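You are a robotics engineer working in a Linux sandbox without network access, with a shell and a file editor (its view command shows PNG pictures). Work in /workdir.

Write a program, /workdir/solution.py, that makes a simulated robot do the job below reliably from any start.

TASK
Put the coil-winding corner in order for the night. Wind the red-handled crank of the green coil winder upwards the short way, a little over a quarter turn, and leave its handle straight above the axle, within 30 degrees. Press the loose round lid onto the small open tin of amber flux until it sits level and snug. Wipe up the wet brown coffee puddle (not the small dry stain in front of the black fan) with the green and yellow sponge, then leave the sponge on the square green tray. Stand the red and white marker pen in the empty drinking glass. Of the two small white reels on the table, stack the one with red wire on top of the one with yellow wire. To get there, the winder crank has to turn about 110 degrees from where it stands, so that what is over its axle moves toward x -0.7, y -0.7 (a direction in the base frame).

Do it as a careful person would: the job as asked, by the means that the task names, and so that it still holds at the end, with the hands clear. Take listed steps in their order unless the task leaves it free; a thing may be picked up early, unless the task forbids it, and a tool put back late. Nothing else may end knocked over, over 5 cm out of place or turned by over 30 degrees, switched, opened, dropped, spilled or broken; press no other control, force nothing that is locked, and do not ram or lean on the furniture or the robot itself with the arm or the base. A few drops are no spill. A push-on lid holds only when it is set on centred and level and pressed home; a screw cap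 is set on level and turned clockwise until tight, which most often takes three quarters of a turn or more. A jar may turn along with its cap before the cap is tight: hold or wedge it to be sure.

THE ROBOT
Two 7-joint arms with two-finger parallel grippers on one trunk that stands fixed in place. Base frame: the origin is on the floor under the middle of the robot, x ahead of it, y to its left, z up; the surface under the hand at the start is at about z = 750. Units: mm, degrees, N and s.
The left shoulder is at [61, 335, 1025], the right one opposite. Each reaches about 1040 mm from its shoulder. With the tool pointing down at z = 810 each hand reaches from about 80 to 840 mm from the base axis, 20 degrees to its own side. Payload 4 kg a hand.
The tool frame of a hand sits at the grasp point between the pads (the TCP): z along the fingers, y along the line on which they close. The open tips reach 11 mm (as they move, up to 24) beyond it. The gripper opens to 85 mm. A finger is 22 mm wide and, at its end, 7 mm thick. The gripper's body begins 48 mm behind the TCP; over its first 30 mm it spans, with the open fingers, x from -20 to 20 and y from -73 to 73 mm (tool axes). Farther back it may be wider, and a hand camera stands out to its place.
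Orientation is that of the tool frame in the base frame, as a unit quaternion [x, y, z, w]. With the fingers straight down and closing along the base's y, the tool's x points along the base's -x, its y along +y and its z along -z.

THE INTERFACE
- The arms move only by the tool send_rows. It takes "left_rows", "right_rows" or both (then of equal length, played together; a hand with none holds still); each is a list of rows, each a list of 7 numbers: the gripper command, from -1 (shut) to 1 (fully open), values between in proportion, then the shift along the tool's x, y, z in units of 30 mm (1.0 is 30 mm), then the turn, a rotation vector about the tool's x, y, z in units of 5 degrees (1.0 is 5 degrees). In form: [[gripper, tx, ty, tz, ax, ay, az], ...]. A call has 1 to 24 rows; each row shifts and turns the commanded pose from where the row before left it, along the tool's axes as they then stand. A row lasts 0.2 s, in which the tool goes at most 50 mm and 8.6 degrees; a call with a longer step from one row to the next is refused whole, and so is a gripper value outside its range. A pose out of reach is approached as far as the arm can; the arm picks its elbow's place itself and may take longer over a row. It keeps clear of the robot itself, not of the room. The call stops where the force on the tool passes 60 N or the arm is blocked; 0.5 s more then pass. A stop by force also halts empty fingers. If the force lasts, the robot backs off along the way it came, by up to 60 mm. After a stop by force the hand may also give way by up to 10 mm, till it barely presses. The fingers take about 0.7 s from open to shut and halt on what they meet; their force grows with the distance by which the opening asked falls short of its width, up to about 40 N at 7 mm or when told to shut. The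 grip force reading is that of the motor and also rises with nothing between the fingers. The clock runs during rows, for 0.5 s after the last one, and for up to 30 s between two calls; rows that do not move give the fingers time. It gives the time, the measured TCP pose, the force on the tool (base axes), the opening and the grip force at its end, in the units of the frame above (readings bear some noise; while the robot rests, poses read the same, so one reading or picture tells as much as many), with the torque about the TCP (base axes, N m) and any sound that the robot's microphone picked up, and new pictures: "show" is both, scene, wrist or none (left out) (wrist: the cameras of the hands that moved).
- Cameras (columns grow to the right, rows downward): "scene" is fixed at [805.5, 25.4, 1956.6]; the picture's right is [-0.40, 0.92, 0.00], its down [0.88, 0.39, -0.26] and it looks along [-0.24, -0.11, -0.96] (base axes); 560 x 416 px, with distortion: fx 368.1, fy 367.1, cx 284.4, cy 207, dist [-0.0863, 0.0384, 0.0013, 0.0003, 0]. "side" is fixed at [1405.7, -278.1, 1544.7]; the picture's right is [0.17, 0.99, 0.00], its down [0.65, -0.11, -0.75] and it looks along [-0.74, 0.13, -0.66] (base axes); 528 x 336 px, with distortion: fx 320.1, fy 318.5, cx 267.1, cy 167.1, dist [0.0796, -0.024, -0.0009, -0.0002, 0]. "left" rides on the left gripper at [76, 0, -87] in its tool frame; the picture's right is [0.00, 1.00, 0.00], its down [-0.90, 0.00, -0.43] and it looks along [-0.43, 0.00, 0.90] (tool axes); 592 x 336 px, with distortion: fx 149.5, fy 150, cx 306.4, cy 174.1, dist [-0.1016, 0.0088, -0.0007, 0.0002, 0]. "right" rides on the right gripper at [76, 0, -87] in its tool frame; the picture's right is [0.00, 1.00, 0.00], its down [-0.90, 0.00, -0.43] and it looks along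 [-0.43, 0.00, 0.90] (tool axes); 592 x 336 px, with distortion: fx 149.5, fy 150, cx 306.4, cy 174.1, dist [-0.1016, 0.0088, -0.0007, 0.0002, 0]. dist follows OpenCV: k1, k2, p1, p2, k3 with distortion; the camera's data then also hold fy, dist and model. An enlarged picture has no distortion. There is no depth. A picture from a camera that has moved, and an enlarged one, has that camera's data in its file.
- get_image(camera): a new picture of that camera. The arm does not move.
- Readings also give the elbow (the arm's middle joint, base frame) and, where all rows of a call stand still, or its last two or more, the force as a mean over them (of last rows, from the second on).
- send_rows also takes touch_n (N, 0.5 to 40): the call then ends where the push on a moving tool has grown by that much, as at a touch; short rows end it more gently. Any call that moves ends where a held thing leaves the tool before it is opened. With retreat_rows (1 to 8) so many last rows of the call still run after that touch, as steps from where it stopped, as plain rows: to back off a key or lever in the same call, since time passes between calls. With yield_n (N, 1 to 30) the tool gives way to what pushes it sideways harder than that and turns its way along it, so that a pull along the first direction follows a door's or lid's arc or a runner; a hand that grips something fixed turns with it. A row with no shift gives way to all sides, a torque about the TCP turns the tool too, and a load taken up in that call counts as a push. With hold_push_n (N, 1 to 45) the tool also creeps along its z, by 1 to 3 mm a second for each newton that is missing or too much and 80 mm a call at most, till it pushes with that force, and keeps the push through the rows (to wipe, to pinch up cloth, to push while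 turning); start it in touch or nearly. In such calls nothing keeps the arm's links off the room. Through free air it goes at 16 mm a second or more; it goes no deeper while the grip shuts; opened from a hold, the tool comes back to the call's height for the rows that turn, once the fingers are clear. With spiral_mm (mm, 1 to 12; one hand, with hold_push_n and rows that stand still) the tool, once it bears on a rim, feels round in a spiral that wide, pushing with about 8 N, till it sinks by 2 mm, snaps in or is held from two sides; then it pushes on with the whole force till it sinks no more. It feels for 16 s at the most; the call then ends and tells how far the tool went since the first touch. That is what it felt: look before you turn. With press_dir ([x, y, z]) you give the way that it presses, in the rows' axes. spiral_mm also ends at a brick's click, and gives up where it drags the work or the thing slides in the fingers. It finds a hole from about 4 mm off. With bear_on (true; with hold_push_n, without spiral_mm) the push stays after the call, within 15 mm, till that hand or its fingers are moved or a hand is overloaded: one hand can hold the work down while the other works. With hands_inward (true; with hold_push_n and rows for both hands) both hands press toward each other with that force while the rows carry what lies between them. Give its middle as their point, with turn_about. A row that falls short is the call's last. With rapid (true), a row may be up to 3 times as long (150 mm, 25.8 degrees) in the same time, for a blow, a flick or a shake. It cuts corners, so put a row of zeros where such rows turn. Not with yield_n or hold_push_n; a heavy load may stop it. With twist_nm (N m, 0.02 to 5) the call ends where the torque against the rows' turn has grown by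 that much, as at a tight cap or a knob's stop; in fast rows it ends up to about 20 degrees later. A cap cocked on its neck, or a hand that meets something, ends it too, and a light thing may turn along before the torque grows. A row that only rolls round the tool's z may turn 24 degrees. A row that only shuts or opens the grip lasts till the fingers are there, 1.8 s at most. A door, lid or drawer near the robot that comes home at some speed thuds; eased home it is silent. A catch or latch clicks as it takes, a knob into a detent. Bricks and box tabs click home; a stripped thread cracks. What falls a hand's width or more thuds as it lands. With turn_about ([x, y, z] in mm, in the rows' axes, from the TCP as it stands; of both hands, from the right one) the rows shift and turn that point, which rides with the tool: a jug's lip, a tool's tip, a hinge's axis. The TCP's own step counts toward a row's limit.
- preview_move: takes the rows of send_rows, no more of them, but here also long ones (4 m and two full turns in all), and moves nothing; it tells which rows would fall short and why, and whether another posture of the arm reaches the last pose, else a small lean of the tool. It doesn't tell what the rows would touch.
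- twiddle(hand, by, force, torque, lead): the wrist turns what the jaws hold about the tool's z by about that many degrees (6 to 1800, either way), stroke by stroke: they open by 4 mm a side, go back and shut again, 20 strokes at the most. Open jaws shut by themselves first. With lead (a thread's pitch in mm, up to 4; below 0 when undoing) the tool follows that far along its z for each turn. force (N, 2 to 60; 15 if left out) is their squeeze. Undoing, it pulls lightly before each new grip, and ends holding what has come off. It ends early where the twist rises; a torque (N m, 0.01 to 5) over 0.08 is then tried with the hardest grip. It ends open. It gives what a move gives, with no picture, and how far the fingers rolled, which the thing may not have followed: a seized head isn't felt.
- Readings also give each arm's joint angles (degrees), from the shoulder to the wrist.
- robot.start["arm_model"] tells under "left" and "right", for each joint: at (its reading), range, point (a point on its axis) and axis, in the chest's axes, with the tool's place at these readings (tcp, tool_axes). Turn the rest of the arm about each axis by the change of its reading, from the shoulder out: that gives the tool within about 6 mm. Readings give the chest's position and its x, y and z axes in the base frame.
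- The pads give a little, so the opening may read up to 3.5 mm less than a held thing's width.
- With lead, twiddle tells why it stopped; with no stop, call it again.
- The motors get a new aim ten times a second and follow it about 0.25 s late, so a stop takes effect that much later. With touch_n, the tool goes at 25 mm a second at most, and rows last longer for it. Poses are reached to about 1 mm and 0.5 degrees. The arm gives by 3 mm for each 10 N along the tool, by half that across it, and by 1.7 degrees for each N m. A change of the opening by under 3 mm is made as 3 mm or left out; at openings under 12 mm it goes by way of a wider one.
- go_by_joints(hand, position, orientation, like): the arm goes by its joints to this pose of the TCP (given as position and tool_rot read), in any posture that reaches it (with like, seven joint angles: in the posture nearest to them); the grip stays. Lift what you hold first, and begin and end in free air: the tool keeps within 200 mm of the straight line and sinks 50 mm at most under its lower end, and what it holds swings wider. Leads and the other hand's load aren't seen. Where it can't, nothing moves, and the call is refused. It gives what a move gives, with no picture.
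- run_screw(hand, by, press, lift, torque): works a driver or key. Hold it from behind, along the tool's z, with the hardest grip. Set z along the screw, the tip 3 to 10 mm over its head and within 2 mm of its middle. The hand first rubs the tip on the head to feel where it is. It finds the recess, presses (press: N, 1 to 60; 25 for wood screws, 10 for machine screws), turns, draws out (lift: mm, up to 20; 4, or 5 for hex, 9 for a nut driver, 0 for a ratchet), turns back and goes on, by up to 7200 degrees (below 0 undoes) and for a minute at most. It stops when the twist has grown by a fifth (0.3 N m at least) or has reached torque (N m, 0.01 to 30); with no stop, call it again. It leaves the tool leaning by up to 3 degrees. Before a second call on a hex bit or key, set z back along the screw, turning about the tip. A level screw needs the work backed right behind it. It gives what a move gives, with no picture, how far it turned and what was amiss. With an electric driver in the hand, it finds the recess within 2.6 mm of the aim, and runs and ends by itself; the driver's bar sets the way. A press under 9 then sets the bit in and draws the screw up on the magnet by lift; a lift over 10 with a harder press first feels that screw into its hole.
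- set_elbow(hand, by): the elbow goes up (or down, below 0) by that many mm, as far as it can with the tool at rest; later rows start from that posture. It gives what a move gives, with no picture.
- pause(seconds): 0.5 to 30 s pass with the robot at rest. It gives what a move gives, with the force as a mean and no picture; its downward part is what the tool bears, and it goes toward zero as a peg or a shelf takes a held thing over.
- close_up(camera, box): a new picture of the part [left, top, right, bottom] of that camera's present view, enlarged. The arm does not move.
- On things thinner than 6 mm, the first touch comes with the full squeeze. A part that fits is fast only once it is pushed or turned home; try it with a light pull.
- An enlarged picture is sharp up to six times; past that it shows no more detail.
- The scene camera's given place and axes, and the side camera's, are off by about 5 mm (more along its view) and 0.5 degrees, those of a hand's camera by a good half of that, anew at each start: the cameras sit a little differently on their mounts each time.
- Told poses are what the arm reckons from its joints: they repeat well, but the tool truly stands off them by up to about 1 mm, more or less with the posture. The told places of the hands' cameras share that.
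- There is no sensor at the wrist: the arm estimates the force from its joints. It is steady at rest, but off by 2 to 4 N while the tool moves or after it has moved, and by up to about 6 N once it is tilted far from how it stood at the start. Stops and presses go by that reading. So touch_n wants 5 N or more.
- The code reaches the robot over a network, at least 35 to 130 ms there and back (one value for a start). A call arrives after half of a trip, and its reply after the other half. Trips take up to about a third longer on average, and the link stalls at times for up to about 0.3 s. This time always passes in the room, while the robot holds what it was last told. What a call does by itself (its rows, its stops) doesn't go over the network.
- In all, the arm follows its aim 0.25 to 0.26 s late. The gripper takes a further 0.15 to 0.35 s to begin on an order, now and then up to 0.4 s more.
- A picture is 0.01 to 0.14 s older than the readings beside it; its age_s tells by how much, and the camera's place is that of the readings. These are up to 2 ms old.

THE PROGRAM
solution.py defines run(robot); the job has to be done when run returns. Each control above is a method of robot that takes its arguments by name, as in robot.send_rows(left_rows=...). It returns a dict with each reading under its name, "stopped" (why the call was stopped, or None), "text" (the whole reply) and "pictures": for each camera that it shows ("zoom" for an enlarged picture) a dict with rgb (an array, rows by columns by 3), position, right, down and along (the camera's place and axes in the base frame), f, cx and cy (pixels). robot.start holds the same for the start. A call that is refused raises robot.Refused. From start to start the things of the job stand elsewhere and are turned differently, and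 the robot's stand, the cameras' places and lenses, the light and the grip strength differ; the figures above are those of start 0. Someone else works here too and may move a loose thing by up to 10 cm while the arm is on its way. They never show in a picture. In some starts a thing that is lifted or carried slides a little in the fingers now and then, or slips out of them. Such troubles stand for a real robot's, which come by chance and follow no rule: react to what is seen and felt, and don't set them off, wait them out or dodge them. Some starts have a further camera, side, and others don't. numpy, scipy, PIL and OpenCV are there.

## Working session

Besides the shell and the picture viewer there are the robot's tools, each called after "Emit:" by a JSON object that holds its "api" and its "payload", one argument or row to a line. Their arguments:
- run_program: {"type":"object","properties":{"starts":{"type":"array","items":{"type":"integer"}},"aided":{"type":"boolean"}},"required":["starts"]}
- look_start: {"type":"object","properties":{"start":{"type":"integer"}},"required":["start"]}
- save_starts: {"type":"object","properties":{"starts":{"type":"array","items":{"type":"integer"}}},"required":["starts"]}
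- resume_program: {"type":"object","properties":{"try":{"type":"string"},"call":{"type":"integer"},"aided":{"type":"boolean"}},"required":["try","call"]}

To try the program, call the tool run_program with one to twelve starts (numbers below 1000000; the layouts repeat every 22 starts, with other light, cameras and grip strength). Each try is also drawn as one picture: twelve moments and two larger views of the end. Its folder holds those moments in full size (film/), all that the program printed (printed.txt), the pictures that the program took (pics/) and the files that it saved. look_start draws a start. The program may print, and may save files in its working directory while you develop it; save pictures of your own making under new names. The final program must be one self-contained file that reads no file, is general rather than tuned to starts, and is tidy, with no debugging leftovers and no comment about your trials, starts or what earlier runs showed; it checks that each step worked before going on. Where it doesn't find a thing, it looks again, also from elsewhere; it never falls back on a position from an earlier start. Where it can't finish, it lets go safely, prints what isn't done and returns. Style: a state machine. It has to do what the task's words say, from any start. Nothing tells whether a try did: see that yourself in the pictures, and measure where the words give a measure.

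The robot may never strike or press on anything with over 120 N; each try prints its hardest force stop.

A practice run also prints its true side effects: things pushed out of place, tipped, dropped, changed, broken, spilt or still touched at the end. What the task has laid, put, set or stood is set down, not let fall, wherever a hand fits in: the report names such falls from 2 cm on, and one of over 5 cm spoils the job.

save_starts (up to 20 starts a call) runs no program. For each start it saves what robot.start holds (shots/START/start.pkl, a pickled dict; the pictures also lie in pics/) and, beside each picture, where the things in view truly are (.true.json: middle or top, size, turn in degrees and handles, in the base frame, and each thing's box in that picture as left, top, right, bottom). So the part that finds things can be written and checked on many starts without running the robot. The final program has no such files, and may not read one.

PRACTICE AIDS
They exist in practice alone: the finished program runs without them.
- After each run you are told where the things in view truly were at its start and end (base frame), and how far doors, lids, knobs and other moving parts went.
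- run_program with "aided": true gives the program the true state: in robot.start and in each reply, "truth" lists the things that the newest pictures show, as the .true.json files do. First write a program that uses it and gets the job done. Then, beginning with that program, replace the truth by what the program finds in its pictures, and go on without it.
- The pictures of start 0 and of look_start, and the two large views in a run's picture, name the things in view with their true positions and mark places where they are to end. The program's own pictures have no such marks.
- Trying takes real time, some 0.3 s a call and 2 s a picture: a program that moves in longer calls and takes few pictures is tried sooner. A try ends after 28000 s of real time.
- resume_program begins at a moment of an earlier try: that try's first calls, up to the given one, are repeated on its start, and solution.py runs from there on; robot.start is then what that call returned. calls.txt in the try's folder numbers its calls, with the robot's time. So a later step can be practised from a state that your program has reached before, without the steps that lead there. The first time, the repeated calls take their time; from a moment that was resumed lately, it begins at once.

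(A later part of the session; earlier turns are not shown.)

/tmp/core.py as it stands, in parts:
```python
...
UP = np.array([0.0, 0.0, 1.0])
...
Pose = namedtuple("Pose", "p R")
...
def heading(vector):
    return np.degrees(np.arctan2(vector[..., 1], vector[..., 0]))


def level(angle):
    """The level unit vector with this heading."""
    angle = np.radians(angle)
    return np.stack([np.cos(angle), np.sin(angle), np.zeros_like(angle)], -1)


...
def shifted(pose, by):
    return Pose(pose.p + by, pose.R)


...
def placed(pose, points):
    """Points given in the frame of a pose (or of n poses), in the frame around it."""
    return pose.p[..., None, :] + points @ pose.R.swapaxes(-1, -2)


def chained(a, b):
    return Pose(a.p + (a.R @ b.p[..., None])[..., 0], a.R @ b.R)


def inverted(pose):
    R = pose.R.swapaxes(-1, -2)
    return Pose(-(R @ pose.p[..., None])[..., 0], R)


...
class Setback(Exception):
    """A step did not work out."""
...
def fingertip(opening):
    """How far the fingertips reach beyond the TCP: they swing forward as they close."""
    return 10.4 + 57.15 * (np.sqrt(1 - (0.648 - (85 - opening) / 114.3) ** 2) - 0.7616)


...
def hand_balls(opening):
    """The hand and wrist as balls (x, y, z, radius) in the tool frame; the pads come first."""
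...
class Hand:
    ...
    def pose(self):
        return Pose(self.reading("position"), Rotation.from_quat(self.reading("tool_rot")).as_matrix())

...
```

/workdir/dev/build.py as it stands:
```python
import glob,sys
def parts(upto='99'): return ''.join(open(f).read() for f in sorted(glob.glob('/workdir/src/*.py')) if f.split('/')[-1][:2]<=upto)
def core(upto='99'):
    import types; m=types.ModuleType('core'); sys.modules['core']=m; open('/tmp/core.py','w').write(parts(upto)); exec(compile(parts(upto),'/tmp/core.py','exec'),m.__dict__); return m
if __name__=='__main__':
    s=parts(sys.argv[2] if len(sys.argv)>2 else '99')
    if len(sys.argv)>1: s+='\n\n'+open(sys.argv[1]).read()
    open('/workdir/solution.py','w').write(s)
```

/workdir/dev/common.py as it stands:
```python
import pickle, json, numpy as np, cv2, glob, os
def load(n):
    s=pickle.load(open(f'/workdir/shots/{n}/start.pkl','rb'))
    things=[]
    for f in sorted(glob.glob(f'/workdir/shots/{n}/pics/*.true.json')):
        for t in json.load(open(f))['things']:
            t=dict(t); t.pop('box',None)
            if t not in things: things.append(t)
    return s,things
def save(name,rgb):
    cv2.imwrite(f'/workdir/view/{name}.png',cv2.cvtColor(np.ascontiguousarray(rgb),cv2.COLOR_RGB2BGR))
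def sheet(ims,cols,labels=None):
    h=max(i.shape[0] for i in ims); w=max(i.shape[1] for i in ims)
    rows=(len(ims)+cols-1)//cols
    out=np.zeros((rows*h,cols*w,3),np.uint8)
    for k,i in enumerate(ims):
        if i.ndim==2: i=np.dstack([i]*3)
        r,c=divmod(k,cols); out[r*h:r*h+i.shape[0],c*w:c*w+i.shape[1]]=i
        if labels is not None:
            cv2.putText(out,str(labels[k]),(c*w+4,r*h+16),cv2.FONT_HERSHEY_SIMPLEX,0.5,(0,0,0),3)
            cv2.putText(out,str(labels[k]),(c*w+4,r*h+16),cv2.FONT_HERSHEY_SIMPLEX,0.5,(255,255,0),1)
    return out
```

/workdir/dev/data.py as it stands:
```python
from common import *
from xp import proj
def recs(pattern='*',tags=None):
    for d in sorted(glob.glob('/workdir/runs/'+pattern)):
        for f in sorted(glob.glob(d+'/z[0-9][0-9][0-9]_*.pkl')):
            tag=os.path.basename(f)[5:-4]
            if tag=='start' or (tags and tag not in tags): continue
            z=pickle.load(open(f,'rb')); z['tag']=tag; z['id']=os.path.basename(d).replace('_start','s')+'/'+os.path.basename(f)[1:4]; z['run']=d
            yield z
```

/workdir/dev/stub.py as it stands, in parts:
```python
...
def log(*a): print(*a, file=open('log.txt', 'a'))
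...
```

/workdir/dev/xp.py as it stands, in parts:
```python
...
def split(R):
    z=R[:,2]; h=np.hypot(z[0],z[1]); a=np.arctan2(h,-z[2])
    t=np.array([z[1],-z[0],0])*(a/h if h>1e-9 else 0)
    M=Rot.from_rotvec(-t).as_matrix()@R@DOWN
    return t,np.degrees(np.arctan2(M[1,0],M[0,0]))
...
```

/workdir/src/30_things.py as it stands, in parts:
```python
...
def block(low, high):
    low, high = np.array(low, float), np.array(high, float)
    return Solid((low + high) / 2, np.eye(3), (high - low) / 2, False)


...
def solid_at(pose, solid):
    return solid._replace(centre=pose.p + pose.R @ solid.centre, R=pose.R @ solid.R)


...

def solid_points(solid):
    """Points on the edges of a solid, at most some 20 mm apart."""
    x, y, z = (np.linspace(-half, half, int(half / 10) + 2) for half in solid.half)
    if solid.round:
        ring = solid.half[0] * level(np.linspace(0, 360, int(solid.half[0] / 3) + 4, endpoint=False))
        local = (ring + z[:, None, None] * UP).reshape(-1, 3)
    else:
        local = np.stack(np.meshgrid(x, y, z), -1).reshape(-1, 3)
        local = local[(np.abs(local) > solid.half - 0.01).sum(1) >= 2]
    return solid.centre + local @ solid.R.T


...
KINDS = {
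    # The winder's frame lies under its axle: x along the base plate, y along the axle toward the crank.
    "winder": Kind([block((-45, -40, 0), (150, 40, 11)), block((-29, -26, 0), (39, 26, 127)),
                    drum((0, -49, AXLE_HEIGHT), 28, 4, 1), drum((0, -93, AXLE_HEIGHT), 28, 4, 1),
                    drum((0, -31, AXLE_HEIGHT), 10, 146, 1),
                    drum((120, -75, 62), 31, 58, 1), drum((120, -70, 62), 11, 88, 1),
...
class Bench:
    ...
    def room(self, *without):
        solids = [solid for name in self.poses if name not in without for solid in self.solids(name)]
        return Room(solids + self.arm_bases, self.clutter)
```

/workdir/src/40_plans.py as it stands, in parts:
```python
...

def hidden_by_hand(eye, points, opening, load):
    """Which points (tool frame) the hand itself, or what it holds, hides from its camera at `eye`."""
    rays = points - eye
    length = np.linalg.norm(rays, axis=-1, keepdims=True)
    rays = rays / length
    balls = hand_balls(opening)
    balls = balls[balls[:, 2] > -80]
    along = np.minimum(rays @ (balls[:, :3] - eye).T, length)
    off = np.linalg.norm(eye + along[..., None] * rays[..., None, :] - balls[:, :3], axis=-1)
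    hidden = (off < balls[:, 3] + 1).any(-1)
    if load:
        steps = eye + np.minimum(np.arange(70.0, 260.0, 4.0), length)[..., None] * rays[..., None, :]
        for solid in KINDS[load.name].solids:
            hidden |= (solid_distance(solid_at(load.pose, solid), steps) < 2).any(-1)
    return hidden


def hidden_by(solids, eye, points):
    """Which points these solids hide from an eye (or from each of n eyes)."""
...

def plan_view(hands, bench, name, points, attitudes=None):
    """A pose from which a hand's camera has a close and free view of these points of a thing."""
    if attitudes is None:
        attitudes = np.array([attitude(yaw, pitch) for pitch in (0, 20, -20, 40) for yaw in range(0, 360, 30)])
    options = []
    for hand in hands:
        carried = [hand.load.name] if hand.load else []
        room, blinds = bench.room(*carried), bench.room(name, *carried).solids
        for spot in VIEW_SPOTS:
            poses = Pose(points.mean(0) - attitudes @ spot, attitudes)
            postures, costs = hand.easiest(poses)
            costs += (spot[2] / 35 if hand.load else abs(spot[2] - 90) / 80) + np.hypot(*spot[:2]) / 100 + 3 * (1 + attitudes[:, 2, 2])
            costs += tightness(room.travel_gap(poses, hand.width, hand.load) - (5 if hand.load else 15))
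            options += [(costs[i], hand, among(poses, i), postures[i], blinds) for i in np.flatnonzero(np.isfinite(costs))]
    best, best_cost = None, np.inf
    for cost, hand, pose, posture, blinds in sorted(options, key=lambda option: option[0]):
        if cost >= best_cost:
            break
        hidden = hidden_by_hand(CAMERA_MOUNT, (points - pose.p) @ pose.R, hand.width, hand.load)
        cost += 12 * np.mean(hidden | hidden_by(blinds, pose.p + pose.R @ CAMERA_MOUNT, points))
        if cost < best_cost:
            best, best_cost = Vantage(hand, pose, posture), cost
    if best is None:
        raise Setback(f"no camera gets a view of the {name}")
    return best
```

```bash
cd /workdir/dev; cat > mosaic.py <<'E'
from data import *
import sys
def ortho(pics,z=750,sc=0.8):
    X,Y=np.meshgrid(np.arange(150,1100,1/sc),np.arange(-900,700,1/sc),indexing='ij')
    P=np.stack([X,Y,np.full_like(X,z)],-1); out=np.zeros(X.shape+(3,),np.uint8)
    for p in pics:
        d=P-p['position']; u=p['cx']+p['f']*(d@p['right'])/(d@p['along']); v=p['cy']+p['f']*(d@p['down'])/(d@p['along'])
        h,w=p['rgb'].shape[:2]; m=(u>0)&(u<w-1)&(v>0)&(v<h-1)
        im=cv2.remap(p['rgb'],u.astype(np.float32),v.astype(np.float32),cv2.INTER_LINEAR); out[m]=im[m]
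    return out
if __name__=='__main__':
    R=[z for z in recs(sys.argv[1],['survey']) if z['cam']=='scene']
    k=int(R[0]['id'][-3:]); R=[z for z in R if int(z['id'][-3:])<k+9]
    save('z',ortho([z['pic'] for z in R]))
E
python3 mosaic.py 009_start12
```

```text
(no output)
```

View /workdir/view/z.png

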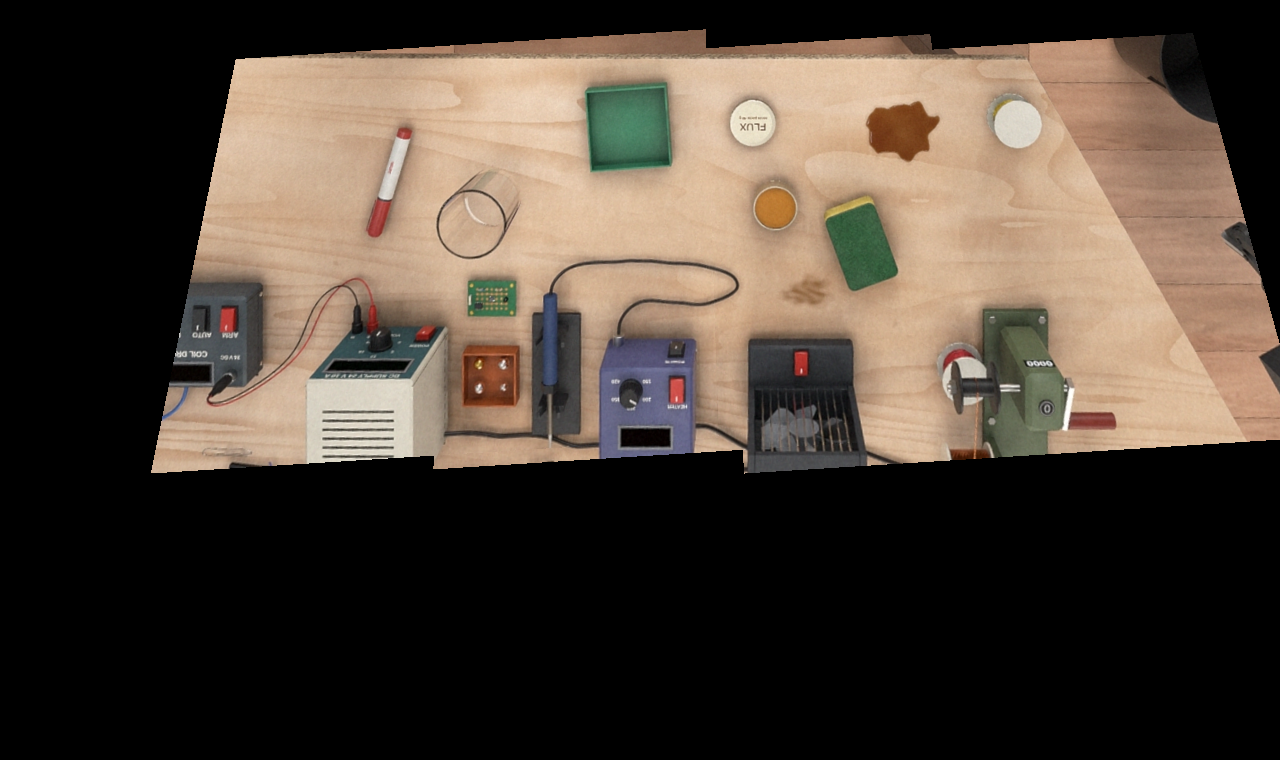

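```bash
cd /workdir/dev; cat > tagsheet.py <<'E'
from data import *
import sys
tags=sys.argv[1].split(','); n=int(sys.argv[2]); cols=int(sys.argv[3]); sc=float(sys.argv[4])
ims=[];lab=[]
for t in tags:
    R=list(recs('*',[t])); idx=np.unique(np.linspace(0,len(R)-1,n).round().astype(int))
    for i in idx:
        im=R[i]['pic']['rgb']; h,w=im.shape[:2]; im=im[:,(w-int(h*1.15))//2:(w+int(h*1.15))//2]
        ims.append(cv2.resize(im,None,fx=sc,fy=sc,interpolation=cv2.INTER_AREA)); lab.append(R[i]['id'])
    print(t,len(R))
save('z',sheet(ims,cols,lab))
E
python3 tagsheet.py lid,lid_held,tin,redreel,redreel_held 7 7 0.55
```

```text
lid 47
lid_held 31
tin 30
redreel 82
redreel_held 25
```

View /workdir/view/z.png

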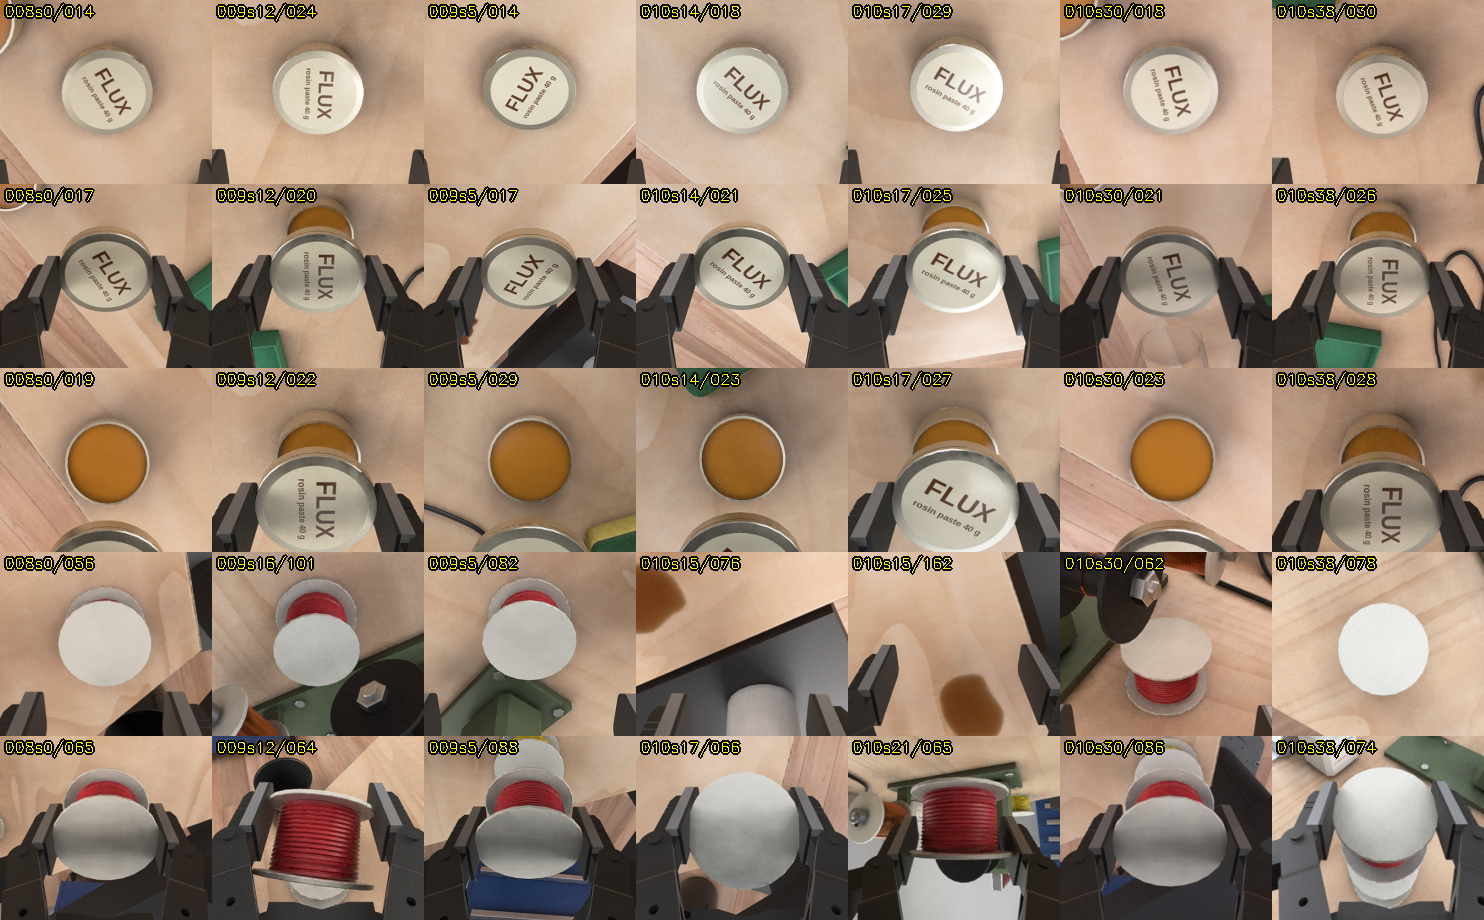

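```bash
cd /workdir/dev; python3 tagsheet.py winder_wide,glass,pen,pen_held,sponge_held,tray 7 7 0.55
```

```text
winder_wide 48
glass 45
pen 38
pen_held 30
sponge_held 59
tray 30
```

View /workdir/view/z.png

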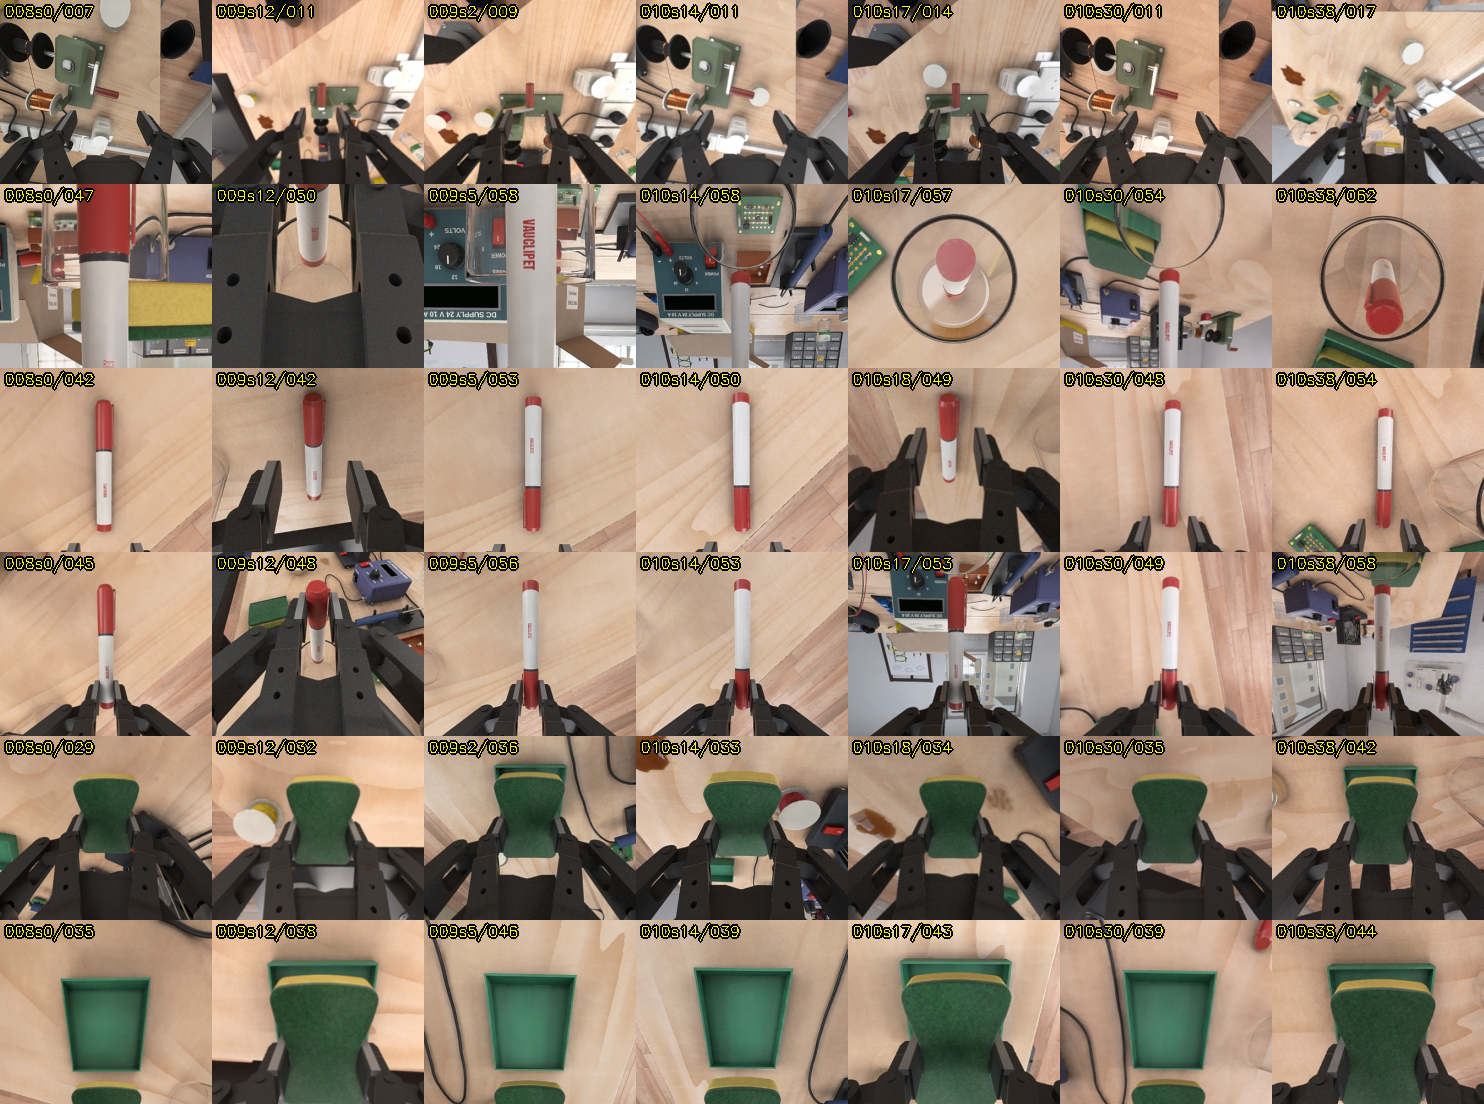

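```bash
cd /workdir/dev
cat > t1.py <<'E'
from data import *
def wood(rgb):
    f=np.log(rgb.astype(np.float32)+8); a=f[...,0]-f[...,1]; b=f[...,2]-f[...,1]; l=f.mean(-1)
    m=(a>.06)&(a<.3)&(b>-.35)&(b<-.08)&(l>4.5)
    return m.mean(),np.median(a[m]),np.median(b[m]),np.median(l[m])
for run in ('009_start12','010_start14'):
  for cam in ('left','right','scene'):
    v=np.array([wood(z['pic']['rgb']) for z in recs(run) if z['cam']==cam]); v=v[v[:,0]>0.2]
    print(run,cam,len(v),np.percentile(v[:,1:],[5,50,95],axis=0).T.round(2).tolist())
ims=[]
R=list(recs('*',['lid']))
for z in (R[1],R[14]):
    ims.append(cv2.resize(z['pic']['rgb'],None,fx=1.25,fy=1.25))
R=list(recs('*',['lid_wide']))
for z in (R[3],R[22]):
    ims.append(cv2.resize(z['pic']['rgb'][130:298,148:444],None,fx=2.5,fy=2.5,interpolation=cv2.INTER_CUBIC))
save('z',sheet(ims,2))
E
python3 t1.py
```

```text
009_start12 left 32 [[0.18, 0.19, 0.21], [-0.18, -0.18, -0.17], [5.12, 5.23, 5.32]]
009_start12 right 33 [[0.15, 0.16, 0.18], [-0.18, -0.17, -0.16], [5.05, 5.13, 5.22]]
009_start12 scene 6 [[0.16, 0.16, 0.17], [-0.18, -0.17, -0.17], [5.17, 5.21, 5.23]]
010_start14 left 20 [[0.14, 0.15, 0.16], [-0.16, -0.15, -0.14], [5.14, 5.2, 5.25]]
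010_start14 right 49 [[0.14, 0.15, 0.18], [-0.14, -0.13, -0.12], [5.06, 5.18, 5.25]]
010_start14 scene 21 [[0.13, 0.17, 0.21], [-0.15, -0.13, -0.11], [5.09, 5.25, 5.33]]
```

View /workdir/view/z.png

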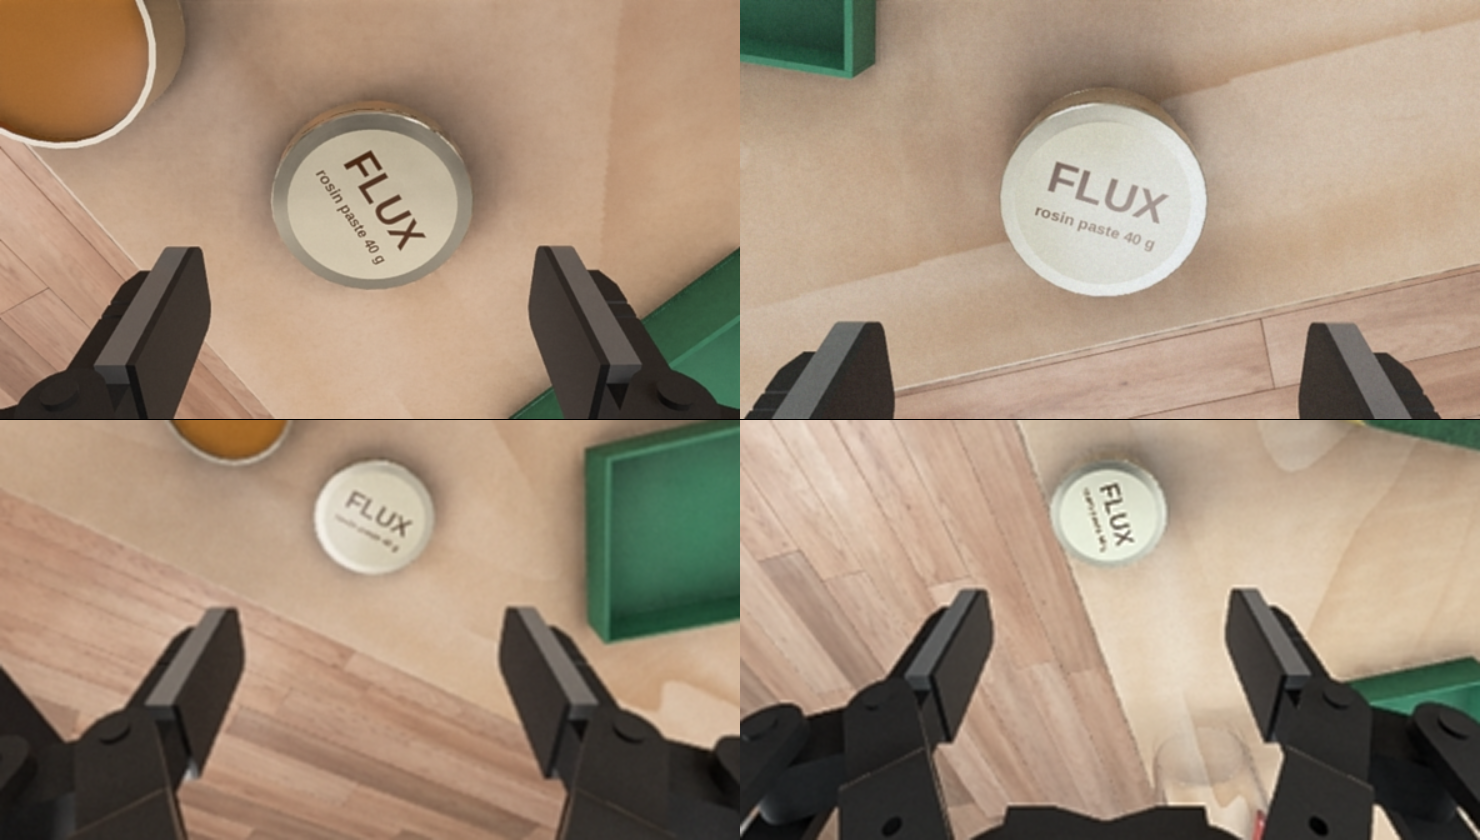

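```bash
cd /workdir; cat > src/45_pictures.py <<'E'


# ---------------------------------------------------------------- pictures

# A pixel's tones are the logarithms of red over green, of blue over green and of its brightness, less the table's.
# A colour is one or more boxes of tones.
COLOURS = {
    "wood": [((-0.06, 0.12), (-0.14, 0.05), (-0.7, 0.3))],
    "white": [((-0.3, -0.07), (0.0, 0.3), (-0.6, 1.0))],
    "red": [((0.25, 2.0), (-0.1, 0.35), (-2.0, 0.0))],
    "yellow": [((-0.25, 0.12), (-2.0, -0.3), (-1.6, 0.2))],
    "amber": [((0.13, 0.45), (-1.2, -0.28), (-1.0, -0.05))],
    "coffee": [((0.2, 0.55), (-0.75, -0.22), (-1.4, -0.45))],
    "green": [((-1.2, -0.42), (-0.4, 0.15), (-1.7, -0.1))],
    "olive": [((-0.42, -0.17), (-0.25, 0.08), (-1.5, -0.1))],
    "black": [((-0.35, 0.1), (-0.1, 0.35), (-4.0, -1.0))],
}
COLOURS["sponge"] = COLOURS["green"] + COLOURS["yellow"]


def tones_of(rgb):
    red, green, blue = np.log(rgb.astype(np.float32) + 8).transpose(2, 0, 1)
    return np.dstack([red - green, blue - green, (red + green + blue) / 3])


def table_tones(rgb):
    """The tones of the light wood in a picture."""
    tones = tones_of(rgb).reshape(-1, 3)
    wood = tones[((tones > [0.04, -0.35, 4.4]) & (tones < [0.32, -0.07, 9.0])).all(1)]
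    if not len(wood):
        raise Setback("the table is not in view")
    return np.median(wood[wood[:, 2] >= np.median(wood[:, 2]) - 0.1], 0)


def blurred(image, sigma):
    return cv2.GaussianBlur(image, (0, 0), sigma)


class View:
    """A picture without distortion, as tones, and the pose of the camera that took it."""

    def __init__(self, tones, camera, focal, centre):
        self.tones, self.camera, self.focal, self.centre = tones, camera, focal, np.array(centre)
        self.size = np.array(tones.shape[1::-1])
        self.maps = {}

    def pixels(self, points):
        local = (points - self.camera.p) @ self.camera.R
        return self.centre + self.focal * local[..., :2] / np.maximum(local[..., 2:], 1.0)

    def shows(self, points):
        pixels = self.pixels(points)
        return ((pixels > 1) & (pixels < self.size - 2)).all(-1)

    def pixel_size(self, place):
        return max((place - self.camera.p) @ self.camera.R[:, 2], 20.0) / self.focal

    def around(self, points):
        """The part of the view that holds these points."""
        pixels = self.pixels(points)
        low = np.clip(pixels.min(0), 0, self.size - 8).astype(int)
        high = np.clip(pixels.max(0), low + 8, self.size).astype(int)
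        return View(self.tones[low[1]:high[1], low[0]:high[0]], self.camera, self.focal, self.centre - low)

    def read(self, image, points):
        """What an image of this view holds at a table of points; zero outside it."""
        return cv2.remap(image, self.pixels(points).astype(np.float32), None, cv2.INTER_LINEAR)

    @cached_property
    def edges(self):
        """Thin lines along all edges, as complex numbers of a size up to one, at twice the angle of their normals."""
        smooth = blurred(self.tones * np.float32([2.0, 2.0, 1.0]), 0.9)
        slope = (cv2.Sobel(smooth, -1, 1, 0) + 1j * cv2.Sobel(smooth, -1, 0, 1)) / 8
        doubled = (slope ** 2).sum(-1)
        root = 2000 * np.sqrt(doubled)
        thin = cv2.Canny(root.real.astype(np.int16), root.imag.astype(np.int16), 16, 16, L2gradient=True) > 0
        return (thin * doubled / (np.abs(doubled) + 0.028 ** 2)).astype(np.complex64)

    def edges_within(self, sigma):
        """The edges widened to this many pixels, as an image of two channels."""
        wide = 2.8 * sigma * blurred(np.dstack([self.edges.real, self.edges.imag]), sigma)
        return wide / np.maximum(np.linalg.norm(wide, axis=-1, keepdims=True), 1)

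    def colour(self, name, pixel_size=1.0):
        """How well each pixel matches a colour, from 0 to 1. White may also be told apart as printed or blank."""
        if name not in self.maps:
            if name in ("printed", "blank"):
                printed = np.clip(blurred(np.abs(self.edges), 3.0 / pixel_size) / pixel_size * 14 - 0.3, 0, 1)
                self.maps[name] = printed if name == "printed" else self.colour("white") * (1 - printed)
            else:
                smooth, soft = blurred(self.tones, 0.8), np.float32([0.05, 0.05, 0.2])
                inside = [np.minimum(smooth - low, high - smooth) / soft for low, high in np.float32(COLOURS[name]).swapaxes(1, 2)]
                self.maps[name] = np.clip(np.max(np.min(inside, -1), 0) + 0.5, 0, 1)
        return self.maps[name]


# ---------------------------------------------------------------- matching shapes to pictures

Part = namedtuple("Part", "solid colour")
Match = namedtuple("Match", "pose outline colour share")


def spread(half, step):
    """Evenly spread places along a length, clear of its ends."""
    count = max(int(2 * half / step), 1)
    return (np.arange(count) + 0.5) * 2 * half / count - half


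def edge_points(solid, eye):
    """Points on the edges of a solid and on its outline as an eye sees it, and the directions of these lines."""
    lines = []
    if solid.round:
        radius, _, half = solid.half
        out = level(spread(180, 230 / radius))
        lines += [(radius * out + z * UP, np.cross(UP, out)) for z in {-half, half}]
        eye = (eye - solid.centre) @ solid.R
        if half > 3 and np.hypot(*eye[:2]) > radius:
            for side in level(heading(eye) + np.degrees(np.arccos(radius / np.hypot(*eye[:2]))) * np.array([-1, 1])):
                lines.append((radius * side + spread(half, 4.0)[:, None] * UP, UP))
    else:
        for along, signs in product(np.eye(3), product((-1, 1), repeat=3)):
            if along @ signs > 0:
                lines.append((solid.half * signs * (1 - along) + spread(along @ solid.half, 4.0)[:, None] * along, along))
    points, directions = (np.vstack(column) for column in zip(*(np.broadcast_arrays(*line) for line in lines)))
    return solid.centre + points @ solid.R.T, directions @ solid.R.T


def face_points(solid, eye):
    """Points on those faces of a solid that are well turned toward an eye."""
    faces = []
    for axis, sign in product([2] if solid.round else range(3), (-1, 1)):
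        grid = [[sign * half] if k == axis else spread(half, 7.0) for k, half in enumerate(solid.half)]
        points = np.array(list(product(*grid)))
        inside = np.hypot(*points[:, :2].T) < (solid.half[0] - 1.5 if solid.round else np.inf)
        faces.append((points[inside], sign * np.eye(3)[axis]))
    if solid.round and solid.half[2] > 2:
        out = level(spread(180, min(400 / solid.half[0], 24)))
        faces += [(solid.half[0] * out + z * UP, out) for z in spread(solid.half[2], 7.0)]
    points, normals = (np.vstack(column) for column in zip(*(np.broadcast_arrays(*face) for face in faces)))
    rays = (eye - solid.centre) @ solid.R - points
    return solid.centre + points[(rays * normals).sum(1) > 0.4 * np.linalg.norm(rays, axis=1)] @ solid.R.T


class Sketch:
    """What an eye sees of a shape in about this pose: points on its edges and on its faces, in the shape's frame.

    `in_sight` tells which points of the room nothing else hides.
    """

    def __init__(self, parts, pose, eye, in_sight=None):
        eye = (eye - pose.p) @ pose.R
        bodies = [part.solid for part in parts if part.solid.half.min() > 0.4]
        counts = []

        def seen(points):
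            facing = ~hidden_by(bodies, eye, points, -0.3)
            free = facing & in_sight(placed(pose, points)) if in_sight else facing
            counts.append((free.sum(), facing.sum()))
            return free

        points, directions = (np.vstack(column) for column in zip(*(edge_points(part.solid, eye) for part in parts)))
        keep = seen(points)
        self.edges, self.directions = points[keep], directions[keep]
        self.share = counts[0][0] / max(counts[0][1], 1)
        self.faces = []
        for solid, colour in parts:
            points = face_points(solid, eye) if colour else []
            if len(points) and (keep := seen(points)).any():
                self.faces.append((colour, points[keep]))

    def scores(self, view, poses, blur):
        """For each of n poses, the share of the edges that the view shows, and that of the faces in their colours."""
        pixel_size = view.pixel_size(poses.p.mean(0))
        points = placed(poses, self.edges)
        way = view.pixels(placed(poses, self.edges + self.directions)) - view.pixels(points)
        x, y = way[..., 0], way[..., 1]
        found = view.read(view.edges_within(max(blur / pixel_size, 0.9)), points)
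        outline = (found[..., 0] * (y * y - x * x) - found[..., 1] * 2 * x * y) / (x * x + y * y + 1e-6)
        colours = [view.read(view.colour(name, pixel_size), placed(poses, spots)) for name, spots in self.faces]
        return outline.mean(1), np.hstack(colours).mean(1) if colours else outline.mean(1)


def fit(view, parts, start, spans, in_sight=None, pivot=None):
    """Moves a shape from a start to where it best matches the view.

    `spans` tell how far it may be off along and about the axes of `pivot`, by default those of the room.
    """
    pivot = pivot or Pose(start.p, np.eye(3))
    spans, carried = np.array(spans, float), chained(inverted(pivot), start)
    corners = np.vstack([solid_points(part.solid) for part in parts])
    play = max(spans[:3].max(), np.radians(spans[3:].max()) * np.linalg.norm(corners, axis=1).max())
    view = view.around((placed(start, corners)[:, None] + (1.5 * play + 8) * np.vstack([np.eye(3), -np.eye(3)])).reshape(-1, 3))

    def poses(moves):
        return chained(pivot, chained(Pose(moves[..., :3], Rotation.from_rotvec(moves[..., 3:], degrees=True).as_matrix()), carried))

    random, count = np.random.default_rng(0), 70 * np.count_nonzero(spans)
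    move, scatter = np.zeros(6), np.diag((0.6 * spans) ** 2)
    for stage, blur in enumerate(np.geomspace(max(0.25 * play, 0.5), 0.45, 9)):
        if stage % 4 == 0:
            sketch = Sketch(parts, poses(move), view.camera.p, lambda points: view.shows(points) & (in_sight(points) if in_sight else True))
            if len(sketch.edges) < 8:
                return Match(start, 0.0, 0.0, 0.0)
        moves = random.multivariate_normal(move, scatter, count, method="eigh")
        outline, colour = sketch.scores(view, poses(moves), blur)
        worth = outline + 0.5 * colour - 0.02 * ((moves / (spans + 1e-6)) ** 2).sum(1)
        best = moves[worth.argsort()[-count // 10:]]
        move, scatter = best.mean(0), 1.7 * np.cov(best.T) + 0.05 * scatter
    (outline,), (colour,) = sketch.scores(view, poses(move[None]), 0.7)
    return Match(poses(move), outline, colour, sketch.share)
E
python3 - <<'E'
import re
p='/workdir/src/30_things.py'; s=open(p).read()
s=s.replace('''def solid_points(solid):''','''def hidden_by(solids, eye, points, margin=0.0):
    """Which points these solids, grown by a margin, hide from an eye."""
    hidden = np.zeros(points.shape[:-1], bool)
    for solid in solids:
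        start, way, half = (points - solid.centre) @ solid.R, (eye - points) @ solid.R + 1e-9, solid.half + margin
        low, high = (-half - start) / way, (half - start) / way
        enter, leave = np.minimum(low, high).max(-1), np.maximum(low, high).min(-1)
        if solid.round:
            a, b, c = ((u * v)[..., :2].sum(-1) for u, v in ((way, way), (way, start), (start, start)))
            root = np.sqrt(np.maximum(b * b - a * (c - half[0] ** 2), 0))
            enter, leave = np.maximum(enter, (-b - root) / a), np.minimum(leave, (-b + root) / a)
        hidden |= np.maximum(enter, 0) < np.minimum(leave, 1)
    return hidden


def solid_points(solid):''')
open(p,'w').write(s)
p='/workdir/src/40_plans.py'; s=open(p).read()
a=s.index('def hidden_by_hand'); b=s.index('def plan_view')
s=s[:a]+'''def hidden_by_balls(balls, eye, points):
    """Which points these balls (x, y, z, radius) hide from an eye."""
    length = np.linalg.norm(points - eye, axis=-1, keepdims=True)
    rays, centres = (points - eye) / length, balls[:, :3] - eye
    along = rays @ centres.T
    nearest = np.clip(along, 0, length)
    return ((centres ** 2).sum(1) + nearest * (nearest - 2 * along) < balls[:, 3] ** 2).any(-1)


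def hidden_by_hand(eye, points, opening, load):
    """Which points (tool frame) the fingers, or what they hold, hide from the hand's camera at `eye`."""
    balls = hand_balls(opening) + [0, 0, 0, 1]
    held = [solid_at(load.pose, solid) for solid in KINDS[load.name].solids] if load else []
    return hidden_by_balls(balls[balls[:, 2] > -80], eye, points) | hidden_by(held, eye, points, 2.0)


'''+s[b:]
open(p,'w').write(s)
E
cat > dev/pv.py <<'E'
"""perception dev helpers"""
from data import *
import build, time
from scipy.spatial.transform import Rotation as Rot
C=build.core('50')
_tt={}
def tt(z):
    k=(z['run'],z['cam'])
    if k not in _tt:
        st=pickle.load(open(glob.glob(z['run']+'/z001_start.pkl')[0],'rb'))
        _tt[k]=C.table_tones(st['pic'][z['cam']]['rgb'])
    return _tt[k]
def tool(z):
    s=z['state']; return C.Pose(np.array(s[z['cam']+'_position']),Rot.from_quat(s[z['cam']+'_tool_rot']).as_matrix())
def view(z,delta=None):
    p=z['pic']; cam=C.Pose(np.array(p['position']),np.array([p['right'],p['down'],p['along']]).T)
    if delta is not None: cam=C.shifted(cam,tool(z).R@delta)
    return C.View(C.tones_of(p['rgb'])-tt(z),cam,p['f'],(p['cx'],p['cy']))
def draw(rgb,v,parts,pose,ins=None,col=(0,255,255),r=0):
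    im=rgb.copy(); sk=C.Sketch(parts,pose,v.camera.p,ins)
    for u in v.pixels(C.placed(pose,sk.edges)):
        if np.abs(u).max()<5000: cv2.circle(im,(int(round(u[0]*16)),int(round(u[1]*16))),16,col,-1,cv2.LINE_AA,4)
    return im
def pads(w,t=7.0,L=37.5,dz=0.0,hx=11):
    tip=C.fingertip(w)+dz
    return [C.Part(C.block((-hx,min(s*w/2,s*(w/2+t)),tip-L),(hx,max(s*w/2,s*(w/2+t)),tip)),None) for s in (-1,1)]
E
cat > dev/t2.py <<'E'
from pv import *
ims=[]
for run in ('008_start0','009_start1','009_start12','009_start5','010_start14','010_start17'):
    out=[]
    for z in recs(run,['lid_wide','lid','sponge','sponge_wide','redreel_wide','winder_wide']):
        w=z['state'][z['cam']+'_grip_width']; v=view(z); T=tool(z)
        t0=time.time(); m=C.fit(v,pads(w),T,(5,5,5,0,0,0),pivot=T)
        if m.share<0.9: continue
        d=-(m.pose.p-T.p)@T.R
        out.append((z['cam'],w,*d.round(1),round(float(m.outline),2),round(z['pic']['f'])))
        if z['tag'] in('lid','sponge') and len(ims)<4: ims.append(draw(z['pic']['rgb'],v,pads(w),m.pose))
    print(run,round(time.time()-t0,2))
    for o in sorted(out)[:9]: print('  ',*o)
save('z',sheet(ims,2))
E
cd dev; python3 t2.py
```

```text
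008_start0 0.09
   left 45.1 -2.2 -0.1 0.3 0.63 170
   left 45.1 -1.9 -0.6 0.2 0.59 153
   left 85.1 -2.8 -0.5 0.5 0.56 154
   right 50.4 1.0 0.6 -3.0 0.56 153
   right 65.5 0.2 0.8 -1.9 0.53 154
   right 72.5 -0.6 0.7 -2.7 0.54 113
   right 72.5 0.0 0.7 -3.0 0.53 112
   right 72.5 0.2 0.7 -2.9 0.57 148
   right 72.5 0.5 1.1 -2.8 0.54 147
009_start1 0.05
   left 45.2 4.9 0.7 -4.1 0.62 169
   left 45.6 5.1 0.1 -4.5 0.62 153
   left 72.4 3.7 0.5 -3.8 0.55 112
   left 72.4 4.4 0.3 -4.3 0.55 148
   left 85.2 3.9 0.1 -3.8 0.52 153
   right 50.3 -3.8 0.7 4.4 0.57 153
   right 74.0 -5.4 -0.4 5.1 0.65 153
   right 74.5 -6.1 -0.2 4.7 0.57 123
   right 74.5 -4.8 -0.2 5.1 0.63 164
009_start12 0.06
   left 45.1 -0.8 -3.4 2.9 0.54 167
   left 45.6 -1.5 -3.0 1.2 0.48 154
   left 80.3 -1.7 -2.9 2.4 0.52 116
   left 80.3 -1.4 -3.2 2.8 0.62 233
   left 80.3 -1.2 -3.0 2.9 0.58 154
   left 85.1 -1.7 -2.9 2.9 0.6 154
   left 85.1 -1.4 -3.3 2.0 0.67 197
   left 85.1 -1.2 -3.3 2.3 0.54 154
   left 85.1 -1.1 -2.9 2.5 0.53 153
009_start5 0.05
   right 44.5 -1.0 2.0 -0.8 0.65 153
   right 45.2 -0.2 0.8 -1.3 0.61 154
   right 45.2 0.0 0.9 -0.8 0.61 169
   right 50.5 -0.8 0.4 -1.1 0.56 154
   right 72.5 -2.2 2.1 -0.7 0.52 113
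   right 72.5 -1.7 1.3 -0.5 0.5 154
   right 72.5 -1.7 1.7 -0.8 0.57 113
   right 72.5 -1.6 1.7 -0.5 0.51 148
   right 72.5 -1.4 1.4 -0.6 0.54 148
010_start14 0.05
   left 45.2 -1.0 -1.4 -0.9 0.55 169
   left 45.6 -0.5 -1.7 -2.1 0.55 153
   left 72.4 -2.5 -1.1 -0.8 0.55 112
   left 72.4 -2.0 -1.5 -0.3 0.56 147
   left 85.2 -1.8 -1.7 -0.3 0.56 154
   right 50.4 -2.0 1.1 -0.6 0.53 152
   right 50.4 -1.8 0.8 -0.3 0.49 154
   right 74.4 -3.1 0.8 -1.0 0.57 124
   right 74.4 -3.1 0.8 -0.1 0.58 153
010_start17 0.06
   left 45.2 0.2 -2.0 -1.6 0.57 168
   left 45.5 0.7 -1.6 -2.9 0.51 153
   left 45.5 0.8 -1.8 -2.5 0.59 170
   left 85.1 -0.7 -1.7 -1.7 0.57 153
   right 50.5 -3.8 0.9 2.2 0.58 153
   right 72.3 -3.7 0.5 2.2 0.56 112
   right 72.3 -2.6 -0.0 2.1 0.59 149
   right 74.2 -3.1 -0.5 2.2 0.56 124
   right 74.2 -3.0 -0.3 2.3 0.58 164
```

```bash
cd /workdir/dev; cat > t3.py <<'E'
from pv import *
out=[]
for z in recs('0[01][89]*'):
    if z['cam']=='scene': continue
    v=view(z); m=C.chained(C.inverted(tool(z)),v.camera); out.append([*m.p,*Rot.from_matrix(m.R).as_rotvec(degrees=True)])
out=np.array(out); print(len(out)); print(np.percentile(out,[0,1,10,50,90,99,100],axis=0).round(2))
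print(Rot.from_rotvec(np.median(out,0)[3:],degrees=True).as_matrix().round(4))
for n in range(0,40,8):
    s,_=load(n)
    for c in ('left','right'):
        p=s['pictures'][c]; R=Rot.from_quat(s[c+'_tool_rot']).as_matrix()
        print(n,c,((p['position']-s[c+'_position'])@R).round(1),(p['along']@R).round(3),p['f'],p['cx'],p['cy'],p['rgb'].shape,end=' | ')
    p=s['pictures']['scene']; print(p['f'],p['rgb'].shape)
E
python3 t3.py
```

```text
516
[[ 7.494e+01 -1.210e+00 -8.781e+01 -2.025e+01 -2.027e+01  8.814e+01]
 [ 7.529e+01 -9.000e-01 -8.755e+01 -2.017e+01 -2.019e+01  8.820e+01]
 [ 7.577e+01 -5.600e-01 -8.708e+01 -2.007e+01 -2.009e+01  8.830e+01]
 [ 7.637e+01 -1.000e-02 -8.656e+01 -1.998e+01 -1.998e+01  8.840e+01]
 [ 7.687e+01  6.000e-01 -8.603e+01 -1.986e+01 -1.986e+01  8.850e+01]
 [ 7.754e+01  8.700e-01 -8.519e+01 -1.976e+01 -1.980e+01  8.857e+01]
 [ 7.814e+01  1.170e+00 -8.431e+01 -1.970e+01 -1.974e+01  8.865e+01]]
[[-3.000e-04 -9.028e-01 -4.301e-01]
 [ 1.000e+00 -3.000e-04 -1.000e-04]
 [-0.000e+00 -4.301e-01  9.028e-01]]
0 left [ 76.2   0.1 -86.8] [-0.43  -0.002  0.903] 149.5 306.4 174.1 (336, 592, 3) | 0 right [ 76.9  -0.2 -86.5] [-0.43  -0.     0.903] 149.5 306.4 174.1 (336, 592, 3) | 368.1 (416, 560, 3)
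8 left [ 76.2   0.2 -86.7] [-0.431 -0.     0.903] 149.5 306.4 174.1 (336, 592, 3) | 8 right [ 75.7   0.4 -86.1] [-0.431  0.     0.902] 149.5 306.4 174.1 (336, 592, 3) | 416.0 (416, 560, 3)
16 left [ 76.7   0.1 -86.5] [-0.43  -0.     0.903] 149.5 306.4 174.1 (336, 592, 3) | 16 right [ 76.2   0.4 -86.5] [-0.43   0.001  0.903] 149.5 306.4 174.1 (336, 592, 3) | 374.7 (416, 560, 3)
24 left [ 76.   -0.2 -86.8] [-0.429 -0.     0.903] 149.5 306.4 174.1 (336, 592, 3) | 24 right [ 75.7  -0.8 -86.3] [-0.43  -0.001  0.903] 149.5 306.4 174.1 (336, 592, 3) | 347.0 (416, 560, 3)
32 left [ 76.3   0.2 -86.8] [-0.431  0.002  0.902] 149.5 306.4 174.1 (336, 592, 3) | 32 right [ 76.5   0.5 -86.5] [-0.43   0.001  0.903] 149.5 306.4 174.1 (336, 592, 3) | 286.8 (416, 560, 3)
```

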